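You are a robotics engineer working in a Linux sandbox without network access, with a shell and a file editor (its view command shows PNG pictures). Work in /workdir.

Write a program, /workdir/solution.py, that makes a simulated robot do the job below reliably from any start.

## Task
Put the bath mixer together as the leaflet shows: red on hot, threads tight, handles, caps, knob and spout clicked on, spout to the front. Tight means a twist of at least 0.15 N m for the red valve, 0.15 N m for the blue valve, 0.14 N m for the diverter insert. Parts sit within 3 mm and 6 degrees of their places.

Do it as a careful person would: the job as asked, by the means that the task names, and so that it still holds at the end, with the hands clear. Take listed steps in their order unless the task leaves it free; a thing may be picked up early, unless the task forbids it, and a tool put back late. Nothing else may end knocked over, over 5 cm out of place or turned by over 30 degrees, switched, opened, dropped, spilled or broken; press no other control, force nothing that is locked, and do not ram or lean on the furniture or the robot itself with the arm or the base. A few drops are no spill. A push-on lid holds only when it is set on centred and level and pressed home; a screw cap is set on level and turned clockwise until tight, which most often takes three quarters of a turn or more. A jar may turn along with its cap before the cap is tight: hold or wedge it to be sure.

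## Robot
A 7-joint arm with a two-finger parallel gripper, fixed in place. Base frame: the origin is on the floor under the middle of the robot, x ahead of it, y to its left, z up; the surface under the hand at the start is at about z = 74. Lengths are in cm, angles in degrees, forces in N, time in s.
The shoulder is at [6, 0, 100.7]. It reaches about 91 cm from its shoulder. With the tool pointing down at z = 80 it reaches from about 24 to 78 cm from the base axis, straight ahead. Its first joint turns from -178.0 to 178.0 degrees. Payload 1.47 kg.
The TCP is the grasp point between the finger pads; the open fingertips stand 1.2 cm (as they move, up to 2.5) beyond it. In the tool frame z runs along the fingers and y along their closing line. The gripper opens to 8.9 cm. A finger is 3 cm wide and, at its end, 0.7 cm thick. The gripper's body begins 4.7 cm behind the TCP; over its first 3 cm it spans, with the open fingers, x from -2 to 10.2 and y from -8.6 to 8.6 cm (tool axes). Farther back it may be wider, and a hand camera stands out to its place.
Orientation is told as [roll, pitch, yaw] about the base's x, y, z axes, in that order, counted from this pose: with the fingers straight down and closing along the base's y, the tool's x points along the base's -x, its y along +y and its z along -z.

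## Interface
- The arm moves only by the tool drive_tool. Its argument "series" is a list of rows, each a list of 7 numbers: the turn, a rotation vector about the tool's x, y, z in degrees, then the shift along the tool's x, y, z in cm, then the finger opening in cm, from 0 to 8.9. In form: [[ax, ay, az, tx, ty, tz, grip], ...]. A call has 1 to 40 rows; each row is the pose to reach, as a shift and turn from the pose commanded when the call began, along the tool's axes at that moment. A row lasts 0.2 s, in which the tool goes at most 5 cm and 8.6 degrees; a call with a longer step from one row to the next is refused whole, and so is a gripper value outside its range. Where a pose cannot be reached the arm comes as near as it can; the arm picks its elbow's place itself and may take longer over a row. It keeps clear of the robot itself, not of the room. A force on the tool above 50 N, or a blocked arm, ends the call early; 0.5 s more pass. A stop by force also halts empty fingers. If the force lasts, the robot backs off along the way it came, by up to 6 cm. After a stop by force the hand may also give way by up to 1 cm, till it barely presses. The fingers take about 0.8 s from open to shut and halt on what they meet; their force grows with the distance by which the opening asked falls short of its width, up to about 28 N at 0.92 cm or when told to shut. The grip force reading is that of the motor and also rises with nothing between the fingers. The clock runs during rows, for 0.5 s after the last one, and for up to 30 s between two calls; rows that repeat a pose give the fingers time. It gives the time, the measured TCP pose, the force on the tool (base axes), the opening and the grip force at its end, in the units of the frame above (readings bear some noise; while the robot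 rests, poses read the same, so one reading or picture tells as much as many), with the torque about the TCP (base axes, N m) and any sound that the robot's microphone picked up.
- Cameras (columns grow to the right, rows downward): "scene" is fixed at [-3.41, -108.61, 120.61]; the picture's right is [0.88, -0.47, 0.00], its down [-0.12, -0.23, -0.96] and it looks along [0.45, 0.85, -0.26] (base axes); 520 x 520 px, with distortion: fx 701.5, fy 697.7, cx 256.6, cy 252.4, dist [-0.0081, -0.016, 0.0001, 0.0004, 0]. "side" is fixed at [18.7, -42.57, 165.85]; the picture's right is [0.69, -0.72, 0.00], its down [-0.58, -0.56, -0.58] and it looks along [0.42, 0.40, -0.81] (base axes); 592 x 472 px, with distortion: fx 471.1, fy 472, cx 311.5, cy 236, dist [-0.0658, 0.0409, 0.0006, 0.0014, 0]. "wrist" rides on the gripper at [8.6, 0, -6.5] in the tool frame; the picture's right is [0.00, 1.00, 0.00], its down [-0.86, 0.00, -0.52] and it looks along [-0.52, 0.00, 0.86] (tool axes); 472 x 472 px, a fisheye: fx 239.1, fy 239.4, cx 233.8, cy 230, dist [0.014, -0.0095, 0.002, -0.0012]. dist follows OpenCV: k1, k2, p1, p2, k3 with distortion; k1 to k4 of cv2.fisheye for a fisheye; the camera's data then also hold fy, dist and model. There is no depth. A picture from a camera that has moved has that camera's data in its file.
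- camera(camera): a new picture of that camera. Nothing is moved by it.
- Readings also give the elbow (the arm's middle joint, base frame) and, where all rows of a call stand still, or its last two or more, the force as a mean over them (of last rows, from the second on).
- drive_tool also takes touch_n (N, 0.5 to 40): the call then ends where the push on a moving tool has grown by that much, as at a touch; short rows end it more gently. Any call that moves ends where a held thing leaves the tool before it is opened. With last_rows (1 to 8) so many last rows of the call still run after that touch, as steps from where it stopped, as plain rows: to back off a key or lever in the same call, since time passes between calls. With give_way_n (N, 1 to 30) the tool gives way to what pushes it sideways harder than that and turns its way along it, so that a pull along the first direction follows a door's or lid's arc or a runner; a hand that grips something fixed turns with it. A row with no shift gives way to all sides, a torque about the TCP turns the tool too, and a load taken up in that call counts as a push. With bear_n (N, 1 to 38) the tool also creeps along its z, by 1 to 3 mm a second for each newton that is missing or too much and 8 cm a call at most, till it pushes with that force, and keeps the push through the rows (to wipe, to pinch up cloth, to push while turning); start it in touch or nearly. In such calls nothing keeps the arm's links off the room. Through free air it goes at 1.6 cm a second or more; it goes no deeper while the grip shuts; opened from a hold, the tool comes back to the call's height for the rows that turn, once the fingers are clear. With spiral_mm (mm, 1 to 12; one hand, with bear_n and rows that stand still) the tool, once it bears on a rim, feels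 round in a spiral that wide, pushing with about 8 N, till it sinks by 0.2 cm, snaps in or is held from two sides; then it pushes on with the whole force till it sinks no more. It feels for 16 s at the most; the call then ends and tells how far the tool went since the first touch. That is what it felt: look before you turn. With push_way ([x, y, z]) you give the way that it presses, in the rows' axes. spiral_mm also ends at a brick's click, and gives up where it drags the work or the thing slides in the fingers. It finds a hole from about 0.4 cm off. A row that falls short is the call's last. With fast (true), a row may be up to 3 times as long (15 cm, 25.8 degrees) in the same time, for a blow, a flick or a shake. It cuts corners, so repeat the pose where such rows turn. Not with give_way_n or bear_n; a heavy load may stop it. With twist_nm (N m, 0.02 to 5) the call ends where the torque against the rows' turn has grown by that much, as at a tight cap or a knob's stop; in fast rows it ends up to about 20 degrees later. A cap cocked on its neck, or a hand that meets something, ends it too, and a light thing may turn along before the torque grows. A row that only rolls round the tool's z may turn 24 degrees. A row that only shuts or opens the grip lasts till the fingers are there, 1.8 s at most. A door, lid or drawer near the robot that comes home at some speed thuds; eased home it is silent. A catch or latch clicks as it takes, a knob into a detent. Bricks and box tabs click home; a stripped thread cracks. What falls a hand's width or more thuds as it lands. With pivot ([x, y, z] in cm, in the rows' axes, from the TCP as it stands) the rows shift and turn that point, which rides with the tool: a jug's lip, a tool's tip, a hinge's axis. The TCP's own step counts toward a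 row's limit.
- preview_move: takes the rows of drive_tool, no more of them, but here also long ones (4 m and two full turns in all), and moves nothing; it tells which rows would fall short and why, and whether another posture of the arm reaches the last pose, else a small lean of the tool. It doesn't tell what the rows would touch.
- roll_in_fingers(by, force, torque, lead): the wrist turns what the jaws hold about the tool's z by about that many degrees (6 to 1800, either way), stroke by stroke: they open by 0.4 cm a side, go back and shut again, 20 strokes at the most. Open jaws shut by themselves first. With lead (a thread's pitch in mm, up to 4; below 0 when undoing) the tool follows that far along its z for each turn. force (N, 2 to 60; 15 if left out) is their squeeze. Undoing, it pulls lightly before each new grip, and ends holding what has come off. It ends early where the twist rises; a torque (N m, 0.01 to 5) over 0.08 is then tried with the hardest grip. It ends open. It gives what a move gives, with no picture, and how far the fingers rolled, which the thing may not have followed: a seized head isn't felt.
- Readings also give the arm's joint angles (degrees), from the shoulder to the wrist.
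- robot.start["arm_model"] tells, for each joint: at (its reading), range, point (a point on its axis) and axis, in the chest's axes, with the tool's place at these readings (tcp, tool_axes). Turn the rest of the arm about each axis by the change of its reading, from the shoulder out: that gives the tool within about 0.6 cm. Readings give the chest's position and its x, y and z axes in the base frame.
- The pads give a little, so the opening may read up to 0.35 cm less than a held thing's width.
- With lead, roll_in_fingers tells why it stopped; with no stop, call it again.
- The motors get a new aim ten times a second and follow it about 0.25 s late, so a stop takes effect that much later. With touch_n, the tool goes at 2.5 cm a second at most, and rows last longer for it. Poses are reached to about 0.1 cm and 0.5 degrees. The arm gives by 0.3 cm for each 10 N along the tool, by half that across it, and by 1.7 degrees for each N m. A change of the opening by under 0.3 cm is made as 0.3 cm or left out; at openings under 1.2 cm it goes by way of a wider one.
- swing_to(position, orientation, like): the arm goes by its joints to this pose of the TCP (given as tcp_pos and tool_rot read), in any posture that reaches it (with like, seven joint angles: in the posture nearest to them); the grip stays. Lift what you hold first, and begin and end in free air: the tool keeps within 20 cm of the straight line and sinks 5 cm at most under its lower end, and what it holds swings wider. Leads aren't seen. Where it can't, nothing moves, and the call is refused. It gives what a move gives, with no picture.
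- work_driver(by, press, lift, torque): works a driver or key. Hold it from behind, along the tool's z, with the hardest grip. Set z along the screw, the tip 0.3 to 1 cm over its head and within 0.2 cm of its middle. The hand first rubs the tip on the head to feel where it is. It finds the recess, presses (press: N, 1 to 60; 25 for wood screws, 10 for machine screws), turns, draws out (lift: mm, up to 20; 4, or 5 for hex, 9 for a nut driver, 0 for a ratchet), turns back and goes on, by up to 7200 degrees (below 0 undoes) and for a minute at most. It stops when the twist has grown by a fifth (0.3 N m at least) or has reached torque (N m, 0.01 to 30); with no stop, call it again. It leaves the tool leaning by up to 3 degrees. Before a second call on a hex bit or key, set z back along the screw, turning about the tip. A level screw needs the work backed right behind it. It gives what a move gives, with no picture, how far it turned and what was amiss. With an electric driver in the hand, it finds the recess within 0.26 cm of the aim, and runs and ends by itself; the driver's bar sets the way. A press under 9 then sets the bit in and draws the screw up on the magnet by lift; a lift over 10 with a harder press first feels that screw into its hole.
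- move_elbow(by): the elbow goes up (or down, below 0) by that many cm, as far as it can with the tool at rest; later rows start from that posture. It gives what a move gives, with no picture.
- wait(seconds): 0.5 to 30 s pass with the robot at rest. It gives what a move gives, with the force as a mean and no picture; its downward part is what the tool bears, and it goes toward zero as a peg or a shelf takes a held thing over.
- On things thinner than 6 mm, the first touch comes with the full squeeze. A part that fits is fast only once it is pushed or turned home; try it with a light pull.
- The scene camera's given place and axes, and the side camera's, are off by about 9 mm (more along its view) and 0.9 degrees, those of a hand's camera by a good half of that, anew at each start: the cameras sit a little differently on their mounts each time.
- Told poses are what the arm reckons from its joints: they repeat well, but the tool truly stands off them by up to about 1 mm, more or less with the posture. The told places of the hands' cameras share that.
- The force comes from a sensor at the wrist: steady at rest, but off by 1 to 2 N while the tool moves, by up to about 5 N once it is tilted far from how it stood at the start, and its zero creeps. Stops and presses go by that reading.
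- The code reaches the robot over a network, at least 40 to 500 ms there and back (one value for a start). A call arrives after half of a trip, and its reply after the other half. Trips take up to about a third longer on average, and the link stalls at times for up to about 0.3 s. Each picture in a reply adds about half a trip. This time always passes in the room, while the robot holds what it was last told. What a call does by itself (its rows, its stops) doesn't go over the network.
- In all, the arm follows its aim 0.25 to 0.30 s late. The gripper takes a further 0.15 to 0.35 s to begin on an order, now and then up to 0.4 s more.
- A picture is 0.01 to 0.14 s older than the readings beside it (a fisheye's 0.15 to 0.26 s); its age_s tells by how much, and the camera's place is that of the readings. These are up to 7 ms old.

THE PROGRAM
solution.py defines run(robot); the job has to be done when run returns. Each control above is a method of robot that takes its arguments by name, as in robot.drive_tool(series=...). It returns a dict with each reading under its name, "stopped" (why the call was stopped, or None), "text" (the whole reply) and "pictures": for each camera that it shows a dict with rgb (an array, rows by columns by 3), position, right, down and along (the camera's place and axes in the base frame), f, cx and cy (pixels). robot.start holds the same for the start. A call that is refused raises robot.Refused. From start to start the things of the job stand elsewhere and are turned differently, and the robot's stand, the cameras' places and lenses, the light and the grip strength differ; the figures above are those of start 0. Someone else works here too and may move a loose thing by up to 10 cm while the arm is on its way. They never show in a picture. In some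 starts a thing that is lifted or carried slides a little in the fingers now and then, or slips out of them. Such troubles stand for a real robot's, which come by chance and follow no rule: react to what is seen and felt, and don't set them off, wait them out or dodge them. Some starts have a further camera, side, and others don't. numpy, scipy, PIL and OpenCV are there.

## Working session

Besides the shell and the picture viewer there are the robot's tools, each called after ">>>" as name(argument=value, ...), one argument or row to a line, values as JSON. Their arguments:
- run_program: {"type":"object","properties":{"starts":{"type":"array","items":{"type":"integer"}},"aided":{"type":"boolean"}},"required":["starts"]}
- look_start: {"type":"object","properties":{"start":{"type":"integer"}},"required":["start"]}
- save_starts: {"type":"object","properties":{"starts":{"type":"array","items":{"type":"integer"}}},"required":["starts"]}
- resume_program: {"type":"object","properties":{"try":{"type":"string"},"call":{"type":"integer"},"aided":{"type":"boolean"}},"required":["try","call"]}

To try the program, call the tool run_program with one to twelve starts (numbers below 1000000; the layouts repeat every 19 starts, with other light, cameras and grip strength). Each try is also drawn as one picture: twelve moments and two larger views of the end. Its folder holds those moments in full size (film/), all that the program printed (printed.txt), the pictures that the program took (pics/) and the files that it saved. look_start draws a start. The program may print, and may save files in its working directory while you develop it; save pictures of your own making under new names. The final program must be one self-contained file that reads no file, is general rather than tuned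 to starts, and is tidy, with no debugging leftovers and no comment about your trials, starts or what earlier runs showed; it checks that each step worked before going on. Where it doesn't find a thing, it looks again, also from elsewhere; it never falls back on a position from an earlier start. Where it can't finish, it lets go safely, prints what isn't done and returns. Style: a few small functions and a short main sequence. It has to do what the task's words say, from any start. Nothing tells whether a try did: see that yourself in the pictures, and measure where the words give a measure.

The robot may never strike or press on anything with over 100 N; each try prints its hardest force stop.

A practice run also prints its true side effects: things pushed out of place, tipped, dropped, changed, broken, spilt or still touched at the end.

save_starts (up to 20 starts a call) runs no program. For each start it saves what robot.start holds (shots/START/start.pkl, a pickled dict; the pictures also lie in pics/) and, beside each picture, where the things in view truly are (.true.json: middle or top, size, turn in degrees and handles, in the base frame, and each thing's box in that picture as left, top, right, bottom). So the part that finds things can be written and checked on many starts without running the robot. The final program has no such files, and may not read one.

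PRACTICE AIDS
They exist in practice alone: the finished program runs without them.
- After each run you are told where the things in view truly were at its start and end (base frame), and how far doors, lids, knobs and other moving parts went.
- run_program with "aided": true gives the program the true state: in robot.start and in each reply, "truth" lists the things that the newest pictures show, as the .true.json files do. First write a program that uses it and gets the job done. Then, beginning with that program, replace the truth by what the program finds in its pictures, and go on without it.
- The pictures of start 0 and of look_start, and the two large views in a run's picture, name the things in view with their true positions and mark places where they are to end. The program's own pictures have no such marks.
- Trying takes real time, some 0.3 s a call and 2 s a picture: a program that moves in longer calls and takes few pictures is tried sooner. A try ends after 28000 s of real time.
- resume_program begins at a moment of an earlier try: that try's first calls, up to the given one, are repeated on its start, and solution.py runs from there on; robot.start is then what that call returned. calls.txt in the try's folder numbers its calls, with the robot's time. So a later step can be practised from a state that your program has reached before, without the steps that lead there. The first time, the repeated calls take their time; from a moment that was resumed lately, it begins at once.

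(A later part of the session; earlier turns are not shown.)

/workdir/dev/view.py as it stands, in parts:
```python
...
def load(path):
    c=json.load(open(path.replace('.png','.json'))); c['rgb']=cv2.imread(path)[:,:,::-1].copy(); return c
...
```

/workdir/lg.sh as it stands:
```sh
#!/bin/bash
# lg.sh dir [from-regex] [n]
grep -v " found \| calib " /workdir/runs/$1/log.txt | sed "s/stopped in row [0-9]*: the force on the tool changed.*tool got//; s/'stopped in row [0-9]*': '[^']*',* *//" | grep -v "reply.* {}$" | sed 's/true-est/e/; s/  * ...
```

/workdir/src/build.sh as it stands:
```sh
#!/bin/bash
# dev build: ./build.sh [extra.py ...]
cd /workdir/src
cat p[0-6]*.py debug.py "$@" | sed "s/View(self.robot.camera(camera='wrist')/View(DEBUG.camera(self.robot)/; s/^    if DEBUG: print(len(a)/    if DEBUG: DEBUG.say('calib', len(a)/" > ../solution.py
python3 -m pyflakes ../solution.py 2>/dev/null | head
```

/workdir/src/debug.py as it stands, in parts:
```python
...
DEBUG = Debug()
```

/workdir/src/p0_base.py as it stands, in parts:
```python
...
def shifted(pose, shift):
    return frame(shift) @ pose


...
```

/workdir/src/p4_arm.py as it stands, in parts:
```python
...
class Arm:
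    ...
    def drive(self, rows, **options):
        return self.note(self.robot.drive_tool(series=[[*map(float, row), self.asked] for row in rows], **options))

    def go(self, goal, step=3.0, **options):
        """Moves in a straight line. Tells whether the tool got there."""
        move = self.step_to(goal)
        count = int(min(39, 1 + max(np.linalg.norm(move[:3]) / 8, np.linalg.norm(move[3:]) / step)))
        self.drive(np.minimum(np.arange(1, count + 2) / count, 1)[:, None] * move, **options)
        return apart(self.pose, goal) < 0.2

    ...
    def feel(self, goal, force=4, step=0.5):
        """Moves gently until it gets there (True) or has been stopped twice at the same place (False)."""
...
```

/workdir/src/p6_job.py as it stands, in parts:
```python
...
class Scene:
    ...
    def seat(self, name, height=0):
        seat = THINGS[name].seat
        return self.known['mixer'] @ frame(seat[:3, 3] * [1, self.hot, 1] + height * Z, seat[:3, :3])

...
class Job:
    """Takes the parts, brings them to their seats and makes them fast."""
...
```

```bash
cd /workdir; echo 42; ./lg.sh 024_start42 "===== spout" 75 | grep -v "option" | cut -c1-175; echo 47; ./lg.sh 024_start47 "===== spout" 40 | cut -c1-175; echo 54;  ./lg.sh 024_start54 "===== insert" 26 | cut -c1-175
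```

```text
42
545/1120 ===== spout
559/1139 plan 9.93 [ 63.29 -14.46 79.26] yaw -75 lean -14 roll -4 open 3.6 -> [ 62.36 -21.73 81.17] yaw 240 lean -53 roll 0
563/1157 spot v118 0.52 moved [-0.44 0.01 0. ] e [-0.01 0.09 0.39] tilt 40 yaw -114.0
566/1160 spot v119 0.47 moved [0.18 0.74 0. ] e [ 0.14 -0.24 0.39] tilt 40 yaw -114.0
568/1162 gripped v120 o 2.0 e [-0.18 -0.2 0.67] tilt 42 yaw -111.0 
573/1168 above v121 o 2.0 e [-0.6 -1.19 -1.84] tilt 71 yaw 179.0 
574/1168 spot v122 0.18 moved [-0.12 0.22 -0.05] e [-1.13 -1.54 -1.88] tilt 71 yaw 179.0
577/1172 touched v123 o 2.0 e [-0.64 -1.21 -1.86] tilt 71 yaw 179.0 from goal [ 0.03 -0.06 -0.65]
585/1182 NEW PLACE swan spout [60.4, -19.0, 76.8] tilt 94
594/1193 plan 33.83 [ 63.54 -21.46 80.29] yaw 234 lean 19 roll 8 open 2.9 -> [ 34.44 -41.02 77.14] yaw 132 lean 18 roll 30
598/1216 spot v128 0.44 moved [0.1 0.02 0. ] e [0.16 0.17 0.04] tilt 94 yaw 135.0
601/1219 spot v129 0.45 moved [0.06 0.26 0. ] e [-0.02 -0.09 0.04] tilt 94 yaw 135.0
603/1221 gripped v130 o 2.0 e [0.12 0.09 0.14] tilt 93 yaw 136.0 
616/1240 NEW PLACE swan spout [38.0, -37.5, 75.4] tilt 96
625/1250 plan 12.6 [ 35.52 -40.72 76.89] yaw -47 lean -31 roll -1 open 3.6 -> [ 61.38 -20.15 80.97] yaw -30 lean 67 roll 0
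628/1262 spot v135 0.59 moved [ 0.08 -0.51 0. ] e [-0.11 -0.01 0.01] tilt 96 yaw -46.0
631/1266 spot v136 0.5 moved [-0.13 0.24 0. ] e [ 0.02 -0.14 0.01] tilt 96 yaw -46.0
633/1268 gripped v137 o 2.0 e [-0.16 0.05 0.05] tilt 95 yaw -44.0 
639/1277 above v138 o 2.0 e [-0.09 -0.04 -0.16] tilt 3 yaw 150.0 
640/1277 spot v139 0.47 moved [ 0.29 -0.2 -0.36] e [-0. -0.02 0.23] tilt 3 yaw 150.0
644/1281 touched v140 o 2.0 e [-0.03 -0.03 0.22] tilt 2 yaw 150.0 from goal [ 0.03 -0.03 1.66]
645/1292 reply [60.85, -20.44, 81.27] [0.1, -0.3, -3.0] 2.0 stopped in row 3: it sank and bears again, or is held from two sides; {'the tool went since the first touch': [-0.5
647/1293 spiralled v141 o 2.0 e [-0.09 0.01 0.23] tilt 0 yaw 150.0 from goal [-0.51 -0.42 -0.16]
656/1306 NEW PLACE swan spout [78.9, -20.8, 75.4] tilt 96
656/1306 NEW PLACE spout holder [58.4, -21.6, 76.9] tilt 0
665/1316 plan 27.1 [ 72.33 -20.16 81.67] yaw 229 lean -46 roll 8 open 3.6 -> [ 34.81 -39.97 76.48] yaw -45 lean 25 roll 0
669/1333 spot v146 0.23 moved [ 0.41 -0.05 0. ] e [ 3.16 1.48 -4.93] tilt 96 yaw -27.0
669/1333 !!!! it is not where it was seen
700/1370 guess spout 0.66 [ 79.22 -20.91 75.52] tilt 95 e [-0.32 0.11 -0.12] tilt 96 yaw -27.0
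714/1419 guess spout 0.42 [81.04 6.7 76.48] tilt 32 e [ -2.14 -27.5 -1.08] tilt 96 yaw -27.0
714/1419 guess spout 0.35 [ 76.11 -22.34 79.87] tilt 163 e [ 2.79 1.54 -4.47] tilt 96 yaw -27.0
727/1437 plan 13.95 [ 76.88 -24.26 77.07] yaw 152 lean -21 roll 0 open 3.6 -> [ 61.95 -22.44 80.75] yaw 60 lean 75 roll 0
730/1449 spot v164 0.58 moved [ 0.34 -0.07 0. ] e [-0.4 0.23 -0.03] tilt 96 yaw -27.0
733/1453 spot v165 0.59 moved [-0.52 0.04 0. ] e [-0.1 0.08 -0.03] tilt 96 yaw -27.0
735/1454 gripped v166 o 2.0 e [-0.57 0.19 -0.04] tilt 96 yaw -23.0 
741/1462 above v167 o 2.0 e [-0.03 0.03 0.5 ] tilt 1 yaw 60.0 
742/1462 spot v168 0.43 moved [ 0.27 -0.28 -0.06] e [0.04 0.11 0.3 ] tilt 1 yaw 60.0
746/1466 touched v169 o 2.0 e [0.05 0.1 0.33] tilt 3 yaw 60.0 from goal [0.08 0.01 1.28]
747/1484 reply [62.01, -22.48, 82.12] [0.6, -1.5, 8.2] 2.0 {'the tool went since the first touch': [-0.09, -0.11, 0.0]}
749/1485 spiralled v170 o 2.0 e [-0. 0.11 0.32] tilt 3 yaw 59.0 from goal [-0.04 -0.08 1.29]
749/1485 !!!! it would not go on
787/1540 guess spout 0.69 [ 79.07 -21.02 75.55] tilt 95 e [-0.27 0.12 -0.15] tilt 96 yaw -24.0
801/1589 guess spout 0.39 [80.86 2.79 78.65] tilt 14 e [ -2.06 -23.69 -3.25] tilt 96 yaw -24.0
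801/1589 guess spout 0.38 [81.1 6.91 75.83] tilt 32 e [ -2.3 -27.81 -0.43] tilt 96 yaw -24.0
814/1607 plan 15.79 [ 77.35 -24.07 77.52] yaw 154 lean -20 roll -15 open 3.6 -> [ 62.23 -23.09 80.46] yaw 75 lean 75 roll 0
817/1621 spot v188 0.61 moved [ 0.43 -0.16 0. ] e [-0.42 0.35 -0.01] tilt 96 yaw -24.0
820/1624 spot v189 0.58 moved [-0.7 0.1 0. ] e [-0.04 0.07 -0.01] tilt 96 yaw -24.0
822/1626 gripped v190 o 2.0 e [ 0.25 -0.13 -0.05] tilt 95 yaw -30.0 
828/1636 above v191 o 2.0 e [ 0.02 0.14 -0.35] tilt 1 yaw 60.0 
829/1636 spot v192 0.46 moved [ 0.22 0.45 -0.49] e [0.01 0.04 0.15] tilt 1 yaw 60.0
833/1640 touched v193 o 2.0 e [-0.03 0.06 0.1 ] tilt 4 yaw 59.0 from goal [0.08 0.03 1.69]
834/1657 reply [62.24, -23.0, 82.22] [5.9, -0.2, 7.3] 2.0 {'the tool went since the first touch': [-0.06, -0.01, -0.07]}
836/1658 spiralled v194 o 2.0 e [-0.06 0.03 0.16] tilt 0 yaw 60.0 from goal [-0.08 0.03 1.62]
836/1658 !!!! it would not go on
875/1713 guess spout 0.68 [ 79.28 -21.3 75.5 ] tilt 94 e [-0.18 0.1 -0.1 ] tilt 96 yaw -23.0
890/1758 guess spout 0.4 [81.03 6.88 76.18] tilt 31 e [ -1.93 -28.08 -0.78] tilt 96 yaw -23.0
890/1758 guess spout 0.24 [24.28 -0.55 78.83] tilt 16 e [ 54.82 -20.65 -3.43] tilt 96 yaw -23.0
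903/1776 plan 15.78 [ 77.64 -24.29 77.51] yaw 156 lean -21 roll -15 open 3.6 -> [ 62.24 -23.06 80.56] yaw 75 lean 75 roll 0
906/1788 spot v212 0.63 moved [ 0.39 -0.17 0. ] e [-0.45 0.24 -0.04] tilt 96 yaw -23.0
909/1791 spot v213 0.54 moved [-0.93 0.14 0. ] e [ 0.11 -0.1 -0.04] tilt 96 yaw -23.0
911/1793 gripped v214 o 2.0 e [ 0.54 -0.24 -0.07] tilt 95 yaw -23.0 
917/1801 above v215 o 2.0 e [-0.05 0.16 -0.66] tilt 1 yaw 60.0 
918/1801 spot v216 0.49 moved [-0.02 0.08 -0.69] e [-0.05 0.21 0.1 ] tilt 1 yaw 60.0
47
436/1087 ===== spout
450/1111 option spout 0.71 [ 59.51 -20.74 78.29] tilt 20 e [-0.01 0.14 0.21] tilt 15 yaw 6.0
450/1111 plan 1.58 [ 59.22 -22.22 84.01] yaw 95 lean 12 roll 4 open 3.6 -> [58.55 -0.94 92.49] yaw -0 lean -7 roll 0
454/1126 spot v90 0.85 moved [ 0.02 -0.02 0. ] e [0.05 0.16 0.21] tilt 15 yaw 6.0
457/1130 spot v91 0.81 moved [ 0.04 -0.01 0. ] e [-0.02 0.17 0.21] tilt 15 yaw 6.0
459/1133 gripped v92 o 2.01 e [0.01 0.17 0.22] tilt 15 yaw 4.0 
464/1143 above v93 o 2.01 e [ 0.28 -0.01 0.16] tilt 6 yaw -90.0 
465/1143 spot v94 0.65 moved [0.07 0.01 0.16] e [ 0.18 -0.04 -0.02] tilt 6 yaw -90.0
469/1150 touched v95 o 2.01 e [ 0.27 -0.03 -0.04] tilt 4 yaw -89.0 from goal [ 0.1 -0.02 0.37]
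470/1168 reply [57.55, -0.43, 92.08] [2.0, -3.1, 4.6] 2.01 {'the tool went since the first touch': [-0.86, 0.55, -0.54]}
472/1169 spiralled v96 o 1.95 e [ 0.62 -0.21 0.13] tilt 4 yaw -92.0 from goal [-0.55 0.36 -0.12]
478/1181 top -0.44 0
479/1183 press 15 [-0.7, 0.4, 6.5] -0.47 0
480/1186 press 25 [-2.7, 0.1, 13.4] -0.48 0
481/1189 press 35 [-6.3, 1.1, 23.8] -0.48 0
482/1192 reply [59.95, -1.03, 93.91] [-4.5, -1.3, 30.3] 0.0 {'heard': 'snap'}
482/1192 press 43 [-4.5, -1.3, 30.3] -0.52 1
484/1194 true [([58.1, -0.5, 86.5], -97.0, 0)]
54
127/417 ===== insert
127/417 plan 10.18 [72.85 7.36 77.09] yaw -58 lean -15 roll 0 open 3.4 -> [64.71 9.05 85.49] yaw -0 lean 75 roll 0
131/424 spot v26 0.64 moved [-0.04 0.02 0. ] e [ 0.07 -0.15 -0.05] tilt 90 yaw 122.0
134/427 spot v27 0.65 moved [-0.14 0.06 0. ] e [ 0.18 -0.24 -0.05] tilt 90 yaw 122.0
136/429 gripped v28 o 2.48 e [ 0.09 -0.13 0.05] tilt 90 yaw 69.0 
143/439 above v29 o 2.48 e [0.03 0.02 0.23] tilt 0 yaw 180.0 
146/442 touched v30 o 2.48 e [ 0.03 -0.01 0.19] tilt 0 yaw 180.0 from goal [ 0.03 -0.05 -0.19]
155/532 reply [66.6, 8.98, 85.83] [-0.4, -0.7, -0.1] 3.72 it turns too hard, or the strokes slip, at about 0.27 N m {'fingers rolled': 1030.0, 'strokes': 8}
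157/535 !!!! its thread did not come tight
188/577 guess insert 0.59 [66.47 9.06 83.38] tilt 1 e [ 0.13 -0.06 0.22] tilt 0 yaw -179.0
202/603 option insert 0.3 [66.51 9.08 83.23] tilt 170 e [ 0.09 -0.08 0.37] tilt 0 yaw -179.0
202/603 option insert 0.19 [66.63 9.41 77.45] tilt 90 e [-0.03 -0.41 6.15] tilt 0 yaw -179.0
202/603 option insert 0.65 [66.52 9.02 83.37] tilt 0 e [ 0.08 -0.02 0.23] tilt 0 yaw -179.0
202/603 guess insert 0.33 [ 61.49 -11.82 77.06] tilt 150 e [ 5.11 20.82 6.54] tilt 0 yaw -179.0
202/603 guess insert 0.27 [66.49 9.17 83.29] tilt 169 e [ 0.11 -0.17 0.31] tilt 0 yaw -179.0
206/626 reply [66.58, 9.03, 86.06] [-0.5, -0.9, -0.2] 3.64 the twist at the wrist rose to the torque asked for {'fingers rolled': 1.0, 'strokes': 2}
212/635 top -0.05 0
214/637 true [([66.6, 9.0, 83.6], -178.0, 0)]
214/637 ===== red shroud
214/637 plan 0.92 [51.12 14.9 76.73] yaw 45 lean 0 roll 0 open 5.7 -> [61.95 16.55 85.53] yaw 15 lean 0 roll 0
218/642 spot v44 1.03 moved [-0.01 -0.05 0. ] e [0.1 0.05 0. ] tilt 0 yaw 0.0
221/646 spot v45 0.95 moved [-0.01 -0.03 0. ] e [0.11 0.08 0. ] tilt 0 yaw 0.0
223/648 gripped v46 o 3.96 e [0.01 0.03 0. ] tilt 0 yaw 0.0 
228/654 above v47 o 3.96 e [ 0.01 -0. 0.04] tilt 0 yaw -30.0 
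231/658 touched v48 o 3.96 e [0.1 0.07 0.03] tilt 0 yaw -31.0 from goal [ 0.06 -0.02 -0.03]
239/669 top 0.02 0
```

```bash
cd /workdir; head -3 runs/024_start50/calls.txt | cut -c1-150; sed -n 378,392p runs/024_start50/calls.txt | cut -c1-170; grep -E "^(37[89]|38[0-9]) " runs/024_start50/trace.txt | cut -c1-170; ls runs/024_start50/v07*; sed -n 478,486p runs/024_start47/calls.txt | cut -c1-120
```

```text
1 1.1 s drive_tool
2 9.2 s drive_tool
3 10.4 s wait
378 907.3 s drive_tool
379 908.8 s drive_tool
380 909.8 s swing_to
381 912.0 s drive_tool
382 913.2 s drive_tool
383 915.6 s drive_tool
384 918.1 s drive_tool
385 920.9 s drive_tool
386 923.6 s drive_tool
387 926.1 s drive_tool
388 928.3 s drive_tool
389 930.0 s drive_tool
390 930.2 s camera
391 931.9 s drive_tool
392 933.2 s drive_tool
378 905.7 [66.61, -0.98, 87.87] [0.0, 0.1, 179.8] [-0.4, 0.0, 0.2] 3.33 [-0.6, 30.8, -0.4, 89.6, 0.2, 59.5, -0.8] 
379 907.3 [66.62, -1.0, 92.4] [0.0, 0.2, 179.8] [-0.3, -0.2, -0.1] 3.33 [-0.6, 28.4, -0.4, 85.8, 0.1, 65.7, -0.8] 
380 908.8 [66.61, -1.01, 92.38] [0.0, 0.1, 179.8] [-0.3, -0.2, 0.0] 0.0 [-0.6, 28.4, -0.4, 85.8, 0.1, 65.7, -0.8] 
381 909.8 [66.67, -0.87, 91.73] [0.0, 0.1, 179.8] [-0.2, -0.1, 0.1] 0.0 [-0.6, 28.8, -0.3, 86.3, 0.1, 64.8, -0.7] 
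382 912.0 [66.64, -1.02, 89.38] [0.0, 0.1, -179.7] [-0.1, -0.2, 0.8] 0.0 [-0.7, 29.9, -0.3, 88.4, 0.1, 61.6, -1.3] stopped in row 7: the force on the tool changed by as m
383 913.2 [66.71, -0.98, 89.36] [0.0, 0.3, -179.8] [-0.8, -0.3, 0.9] 0.0 [-0.7, 29.9, -0.3, 88.4, 0.1, 61.3, -1.2] stopped in row 3: the force on the tool changed by as m
384 915.6 [66.74, -0.99, 89.35] [0.0, 0.4, -179.8] [-3.2, -0.3, 6.2] 0.0 [-0.7, 30.0, -0.3, 88.4, 0.1, 61.3, -1.2] 
385 918.1 [66.76, -1.0, 89.36] [0.0, 0.5, -179.8] [-7.5, -0.2, 14.8] 0.0 [-0.7, 30.0, -0.3, 88.4, 0.1, 61.1, -1.2] 
386 920.9 [66.87, -1.0, 89.33] [0.0, 0.8, -179.8] [-8.2, -0.1, 21.7] 0.0 [-0.7, 30.0, -0.3, 88.5, 0.1, 60.7, -1.2] 
387 923.6 [66.87, -1.0, 89.32] [0.1, 0.9, -179.8] [-12.7, -0.3, 30.3] 0.0 [-0.7, 30.0, -0.3, 88.6, 0.1, 60.5, -1.2] 
388 926.1 [66.87, -1.01, 89.31] [0.0, 1.0, -179.8] [-16.8, -0.2, 37.5] 0.0 [-0.7, 30.1, -0.3, 88.6, 0.1, 60.4, -1.2] 
389 928.3 [66.87, -1.01, 89.31] [0.0, 1.0, -179.8] [-19.2, -0.2, 41.8] 0.0 [-0.7, 30.1, -0.3, 88.6, 0.1, 60.4, -1.2] 
runs/024_start50/v070.pkl
runs/024_start50/v071.pkl
runs/024_start50/v072.pkl
runs/024_start50/v073.pkl
runs/024_start50/v074.pkl
runs/024_start50/v075.pkl
runs/024_start50/v076.pkl
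runs/024_start50/v077.pkl
runs/024_start50/v078.pkl
runs/024_start50/v079.pkl
478 1183.3 s drive_tool
479 1186.1 s drive_tool
480 1189.0 s drive_tool
481 1191.8 s drive_tool
482 1193.7 s drive_tool
483 1194.2 s camera
484 1196.1 s drive_tool
485 1197.8 s drive_tool
```

```bash
cd /workdir/dev; cat > mkres.py <<'E'
#!/usr/bin/env python3
# mkres.py RUNDIR VIEW < body   : builds a resume program with the state saved in that view
import sys,pickle,numpy as np,subprocess,textwrap
c=pickle.load(open('/workdir/runs/%s/v%03d.pkl'%(sys.argv[1],int(sys.argv[2])),'rb'))
am=pickle.load(open('/workdir/shots/3/start.pkl','rb'))['arm_model']
L=lambda x: np.asarray(x).tolist()
src='''

def run(robot):
    robot.start.setdefault('arm_model', %r)
    job = Job(robot); DEBUG.job = job; arm, scene = job.arm, job.scene
    scene.known = {k: np.array(v) for k, v in %r.items()}
    scene.mount, scene.fixed = np.array(%r), %r
    arm.asked = arm.opening if arm.opening > .2 else 0
    known = scene.known
'''%({k:L(v) for k,v in am.items()},{k:L(v) for k,v in c['known'].items()},L(c['mount']),c['done'])
open('/tmp/extra.py','w').write(src+textwrap.indent(sys.stdin.read(),'    '))
subprocess.run(['/workdir/src/build.sh','/tmp/extra.py'])
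E
python3 mkres.py 024_start50 71 <<'E'
known['knob'] = scene.seat('knob')
home = arm.pose
for gain, ff in ((0.03, 0.0), (0.03, 0.5), (0.05, 0.3)):
    arm.feel(shifted(home, -5 * Z))
    print('gain', gain, ff, arm.pose[:3, 3], arm.force)
    for _ in range(12):
        if arm.force[2] > 40 or arm.snaps: break
        shift = np.array([arm.force[0] * gain - ff * .3, arm.force[1] * gain, -.3]) @ arm.pose[:3, :3]
        arm.drive([np.r_[0, 0, 0, shift * k] for k in (.33, .66, 1, 1, 1)])
        print(arm.pose[:3, 3], arm.force, DEBUG.last['torque'], arm.snaps)
    arm.go(home); arm.go(home)
E
```

```text
(no output)
```

>>> resume_program(
  try="024_start50",
  call=379,
  aided=true,
)

```text
start 50: the program ran to its end; ended at 916 s after 20 calls; force stops 0; side effects: none; picture: runs/025_start50/film.png
truly, at the start (base frame, cm): chrome shroud middle [40.2, 13.5, 75.1], turned -87.0 degrees; chrome shroud middle [46.0, 21.2, 75.1], turned -57.0 degrees; spout ring middle [42.7, -13.0, 74.5], turned 70.0 degrees; red valve middle [67.6, 31.9, 75.2], turned 153.0 degrees; blue valve middle [48.0, 7.9, 75.2], turned -27.0 degrees; red cross handle middle [46.1, -26.2, 75.3], turned -168.0 degrees; blue cross handle middle [68.3, -29.1, 75.3], turned -84.0 degrees; red index cap middle [51.9, -3.4, 74.8], turned 137.0 degrees; blue index cap middle [51.8, -12.0, 74.8], turned 76.0 degrees; diverter insert middle [74.5, 19.3, 75.2], turned -44.0 degrees; diverter knob middle [46.9, 27.0, 75.2], turned -180.0 degrees; swan spout middle [59.3, -19.8, 78.6], turned 2.0 degrees; spout holder middle [59.0, -21.0, 76.9], turned -90.0 degrees
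truly, at the end (base frame, cm): chrome shroud middle [62.1, 6.5, 83.9], turned -87.0 degrees; chrome shroud middle [62.1, -8.4, 83.9], turned -103.0 degrees; spout ring middle [62.1, -1.0, 82.3], turned 116.0 degrees; red valve middle [62.0, 6.5, 83.9], turned 167.0 degrees; blue valve middle [62.0, -8.5, 83.9], turned 165.0 degrees; red cross handle middle [62.0, 6.5, 86.5], turned -90.0 degrees; blue cross handle middle [62.0, -8.5, 86.5], turned -90.0 degrees; red index cap middle [62.0, 6.6, 88.2], turned 61.0 degrees; blue index cap middle [62.0, -8.5, 88.2], turned 16.0 degrees; diverter insert middle [66.6, -1.0, 83.6], turned -177.0 degrees; diverter knob middle [66.6, -1.0, 85.6], turned 180.0 degrees; swan spout middle [59.3, -19.8, 78.6], turned 2.0 degrees; leaflet middle [88.5, -12.2, 87.3], turned -74.0 degrees; spout holder middle [59.0, -21.0, 76.9], turned -90.0 degrees; valve holder middle [59.0, 19.0, 75.2], turned -90.0 degrees
gain 0.03 0.0 [66.7  -0.96 89.38] [-0.2, -0.1, 0.9]
[66.72 -0.96 89.38] [-1.1, -0.2, 4.6] [0.03, -0.03, 0.03] 0
[66.72 -0.96 89.38] [-2.3, -0.2, 8.3] [0.02, 0.0, 0.03] 0
[66.71 -0.96 89.37] [-2.7, -0.2, 11.7] [0.01, 0.03, 0.03] 0
[66.7  -0.98 89.37] [-2.3, 0.4, 15.0] [0.04, 0.05, 0.03] 0
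[66.7  -0.97 89.36] [-4.6, -0.4, 19.4] [0.02, 0.13, 0.03] 0
[66.67 -0.98 89.36] [-1.9, 0.2, 22.2] [0.06, 0.04, 0.03] 0
[66.67 -0.98 89.35] [-4.0, 0.3, 26.4] [0.07, 0.11, 0.03] 0
[66.66 -0.98 89.24] [-4.7, 0.2, 29.0] [0.05, 0.15, 0.03] 1
gain 0.03 0.5 [66.65 -0.97 89.25] [-0.7, -0.1, 0.6]
gain 0.05 0.3 [66.64 -0.89 89.24] [-0.7, -0.2, 0.9]
```

```bash
cd /workdir; echo 41; ./lg.sh 024_start41 "===== red shroud" 36 | cut -c1-165;  ./lg.sh 024_start41 "it is not home" 16 | cut -c1-165; echo 45; ./lg.sh 024_start45 "===== red handle" 40 | cut -c1-165
```

```text
41
192/653 ===== red shroud
192/653 plan 0.91 [42.94 0.81 76.73] yaw 0 lean 0 roll 0 open 5.7 -> [67.06 6.49 85.53] yaw -0 lean 0 roll 0
196/660 spot v38 0.98 moved [-0.02 -0.03 0. ] e [-0.02 0.12 0. ] tilt 0 yaw 144.0
199/664 spot v39 0.95 moved [-0.02 0.04 0. ] e [0.01 0.09 0. ] tilt 0 yaw 144.0
201/668 gripped v40 o 4.09 e [-0.02 -0.01 -0. ] tilt 0 yaw 144.0 
202/670 !!!! it slipped out of the fingers
208/678 NEW PLACE chrome shroud [44.6, -2.2, 75.1] tilt 180
232/716 guess red shroud 0.89 [44.71 -2.34 74.97] tilt 179 e [-0.11 0.14 0.13] tilt 180 yaw -82.0
245/750 option red shroud 0.36 [44.64 -2.25 75.14] tilt 177 
245/750 option red shroud 0.41 [44.66 -2.28 75.1 ] tilt 180 
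245/750 guess red shroud 0.68 [65.87 1.89 83.15] tilt 68 
258/772 option red shroud 0.47 [65.22 3.16 82.75] tilt 108 
258/772 option red shroud 0.38 [65.84 2.35 82.7 ] tilt 90 
258/772 guess red shroud 0.43 [ 75.74 -11.15 77.93] tilt 143 
271/794 option red shroud 0.31 [ 76.23 -11.45 76.87] tilt 129 
271/794 option red shroud 0.21 [ 76.07 -11.2 75.75] tilt 130 
285/816 option red shroud 0.47 [67.59 2.78 82.99] tilt 90 
285/816 option red shroud 0.58 [67.59 2.62 83.42] tilt 90 
285/816 plan 18.39 [67.59 2.76 84.76] yaw 89 lean -7 roll -0 open 3.8 -> [43.17 13.5 77.35] yaw -75 lean 6 roll -37
290/846 spot v66 0.61 moved [-0.24 0.64 0. ] 
293/850 spot v67 0.44 moved [-0.24 0.64 0. ] 
295/855 !!!! the fingers did not get it
326/902 guess red shroud 0.87 [48.57 4.5 75.03] tilt 178 
339/937 option red shroud 0.72 [48.54 4.49 75.14] tilt 179 
339/937 option red shroud 0.77 [48.57 4.5 75.1 ] tilt 180 
339/937 guess red shroud 0.84 [65.64 1.44 83.96] tilt 120 
339/937 guess red shroud 0.43 [67.16 3.54 83.14] tilt 83 
352/958 option red shroud 0.72 [48.56 4.49 75.14] tilt 179 
352/958 option red shroud 0.78 [48.56 4.5 75.1 ] tilt 180 
352/958 plan 15.74 [47.65 4.32 76.7 ] yaw 12 lean 60 roll 0 open 5.7 -> [42.87 12.37 76.98] yaw 225 lean -30 roll -0
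358/998 spot v85 0.83 moved [-0.04 -0.02 0. ] 
361/1002 spot v86 0.8 moved [-0. 0.03 0. ] 
363/1005 gripped v87 o 4.09 e [-0.03 0.01 -0. ] tilt 180 yaw -80.0 
377/1034 NEW PLACE chrome shroud [44.4, 13.1, 76.0] tilt 90
386/1048 option red shroud 0.96 [44.46 13.07 75.99] tilt 90 e [-0.06 0.03 0.01] tilt 90 yaw 135.0
386/1048 option red shroud 1.01 [44.45 13.07 76.05] tilt 90 e [-0.05 0.03 -0.05] tilt 90 yaw 135.0
619/1452 !!!! it is not home
650/1502 guess knob 0.75 [65.58 -1.66 86.1 ] tilt 150 e [ 6.02 0.66 -0.4 ] tilt 0 yaw -79.0
664/1536 option knob 0.36 [67.54 -2.39 85.11] tilt 72 e [4.06 1.39 0.59] tilt 0 yaw -79.0
664/1536 option knob 0.51 [67.11 -1.25 84. ] tilt 180 e [4.49 0.25 1.7 ] tilt 0 yaw -79.0
664/1536 guess knob 0.73 [71.69 -0.99 85.57] tilt 6 e [-0.09 -0.01 0.13] tilt 0 yaw -79.0
664/1536 guess knob 0.63 [80.77 14.8 78.42] tilt 128 e [ -9.17 -15.8 7.28] tilt 0 yaw -79.0
677/1558 option knob 0.21 [66.98 -1. 82.84] tilt 168 e [ 4.62 -0. 2.86] tilt 0 yaw -79.0
677/1558 option knob 0.17 [66.95 -1.15 82.58] tilt 180 e [4.65 0.15 3.12] tilt 0 yaw -79.0
677/1558 !!!! it was not found
708/1610 guess knob 0.72 [66.01 -1.65 85.29] tilt 148 e [5.59 0.65 0.41] tilt 0 yaw -79.0
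722/1647 option knob 0.31 [65.57 -2.44 86.14] tilt 153 e [ 6.03 1.44 -0.44] tilt 0 yaw -79.0
722/1647 option knob 0.51 [67.2 -1.24 84. ] tilt 180 e [4.4 0.24 1.7 ] tilt 0 yaw -79.0
722/1647 guess knob 0.61 [80.78 14.94 78.41] tilt 131 e [ -9.18 -15.94 7.29] tilt 0 yaw -79.0
722/1647 guess knob 0.54 [80.9 -8.34 76.13] tilt 97 e [-9.3 7.34 9.57] tilt 0 yaw -79.0
735/1667 option knob 0.41 [67.5 -4.36 81.42] tilt 108 e [4.1 3.36 4.28] tilt 0 yaw -79.0
735/1667 option knob 0.58 [67.14 -4.38 82.33] tilt 83 e [4.46 3.38 3.37] tilt 0 yaw -79.0
45
222/662 ===== red handle
222/662 plan 1.06 [ 44.47 -29.31 76.91] yaw -4 lean 0 roll 0 open 6.3 -> [67.1 1.54 88.23] yaw 45 lean 0 roll 0
226/667 spot v42 0.74 moved [-0.02 -0. 0. ] e [-0.06 -0.08 0. ] tilt 0 yaw -49.0
229/671 spot v43 0.71 moved [-0.05 -0.05 0. ] e [-0. -0.03 0. ] tilt 0 yaw -49.0
231/674 gripped v44 o 4.73 e [-0.06 -0.01 -0. ] tilt 0 yaw -49.0 
232/675 !!!! it slipped out of the fingers
238/688 NEW PLACE red cross handle [46.4, -30.5, 75.3] tilt 0
262/718 guess red handle 0.74 [ 46.42 -30.44 75.32] tilt 2 e [-0.02 -0.06 -0.02] tilt 0 yaw -57.0
276/747 option red handle 0.8 [ 46.4 -30.52 75.33] tilt 2 e [ 0. 0.02 -0.03] tilt 0 yaw -57.0
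276/747 option red handle 0.85 [ 46.41 -30.5 75.3 ] tilt 0 e [-0.01 -0. 0. ] tilt 0 yaw -57.0
276/747 plan 1.04 [ 46.41 -30.5 76.91] yaw -13 lean 0 roll 0 open 6.3 -> [67.1 1.54 88.23] yaw 45 lean 0 roll 0
279/756 NEW PLACE red cross handle [42.3, -22.1, 75.3] tilt 0
279/756 spot v58 0.03 moved [ 0.25 -0.12 0. ] e [-4.36 8.52 0. ] tilt 0 yaw -48.0
279/756 !!!! it is not where it was seen
310/797 guess red handle 0.73 [ 42.41 -22.14 75.3 ] tilt 3 e [-0.11 0.04 0. ] tilt 0 yaw -48.0
323/825 option red handle 0.78 [ 42.34 -22.1 75.28] tilt 1 e [-0.04 0. 0.02] tilt 0 yaw -48.0
323/825 option red handle 0.85 [ 42.33 -22.1 75.3 ] tilt 0 e [-0.03 0. 0. ] tilt 0 yaw -48.0
323/825 guess red handle 0.16 [58.53 -8.29 77.23] tilt 120 e [-16.23 -13.81 -1.93] tilt 0 yaw -48.0
323/825 guess red handle 0.02 [ 46.53 -30.59 75.3 ] tilt 7 e [-4.23 8.49 0. ] tilt 0 yaw -48.0
323/825 plan 1.05 [ 42.33 -22.1 76.91] yaw -3 lean 0 roll 0 open 6.3 -> [67.1 1.54 88.23] yaw 45 lean 0 roll 0
326/834 spot v72 0.77 moved [0.01 0.01 0. ] e [-0.04 -0. 0. ] tilt 0 yaw -48.0
329/838 spot v73 0.7 moved [-0.01 -0.03 0. ] e [-0.03 0.03 0. ] tilt 0 yaw -48.0
331/841 gripped v74 o 4.73 e [-0.04 0. -0. ] tilt 0 yaw -48.0 
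335/847 above v75 o 4.73 e [-0.02 0. 0.06] tilt 0 yaw 0.0 
338/851 touched v76 o 4.73 e [-0.05 -0.11 0.05] tilt 2 yaw 0.0 from goal [0.05 0.07 1.13]
339/867 reply [67.03, 1.51, 88.16] [-0.6, -0.7, 1.1] 4.73 stopped in row 3: it sank and bears again, or is held from two sides; {'the tool went since the first touch
341/868 spiralled v77 o 4.73 e [-0.11 -0.08 0.06] tilt 0 yaw -1.0 from goal [ 0.06 0.09 -0.08]
347/879 top 0.11 0
348/881 press 15 [-2.1, -0.8, 6.4] 0.1 0
349/884 press 25 [-6.9, -0.9, 15.0] 0.09 0
350/886 press 35 [-10.7, -0.7, 22.1] 0.08 0
351/889 press 43 [-16.8, -0.2, 32.2] 0.08 0
352/891 press 48 [-19.7, -0.3, 37.8] 0.07 0
353/893 reply [67.08, 1.54, 90.22] [-21.7, -0.4, 42.0] 0.0 {'heard': 'snap'}
353/893 press 48 [-21.7, -0.4, 42.0] -0.01 1
355/895 true [([67.0, 1.5, 86.5], 0.0, 0)]
355/895 ===== blue handle
355/895 plan 4.63 [ 78.98 -33.72 77.05] yaw 7 lean 30 roll 0 open 6.3 -> [ 66.61 -12.99 88.37] yaw -45 lean 30 roll 0
359/902 spot v78 0.67 moved [ 0. -0. 0.] e [-0.04 0.04 0. ] tilt 0 yaw -38.0
362/906 spot v79 0.72 moved [-0.05 -0.02 0. ] e [0.01 0.06 0. ] tilt 0 yaw -38.0
```

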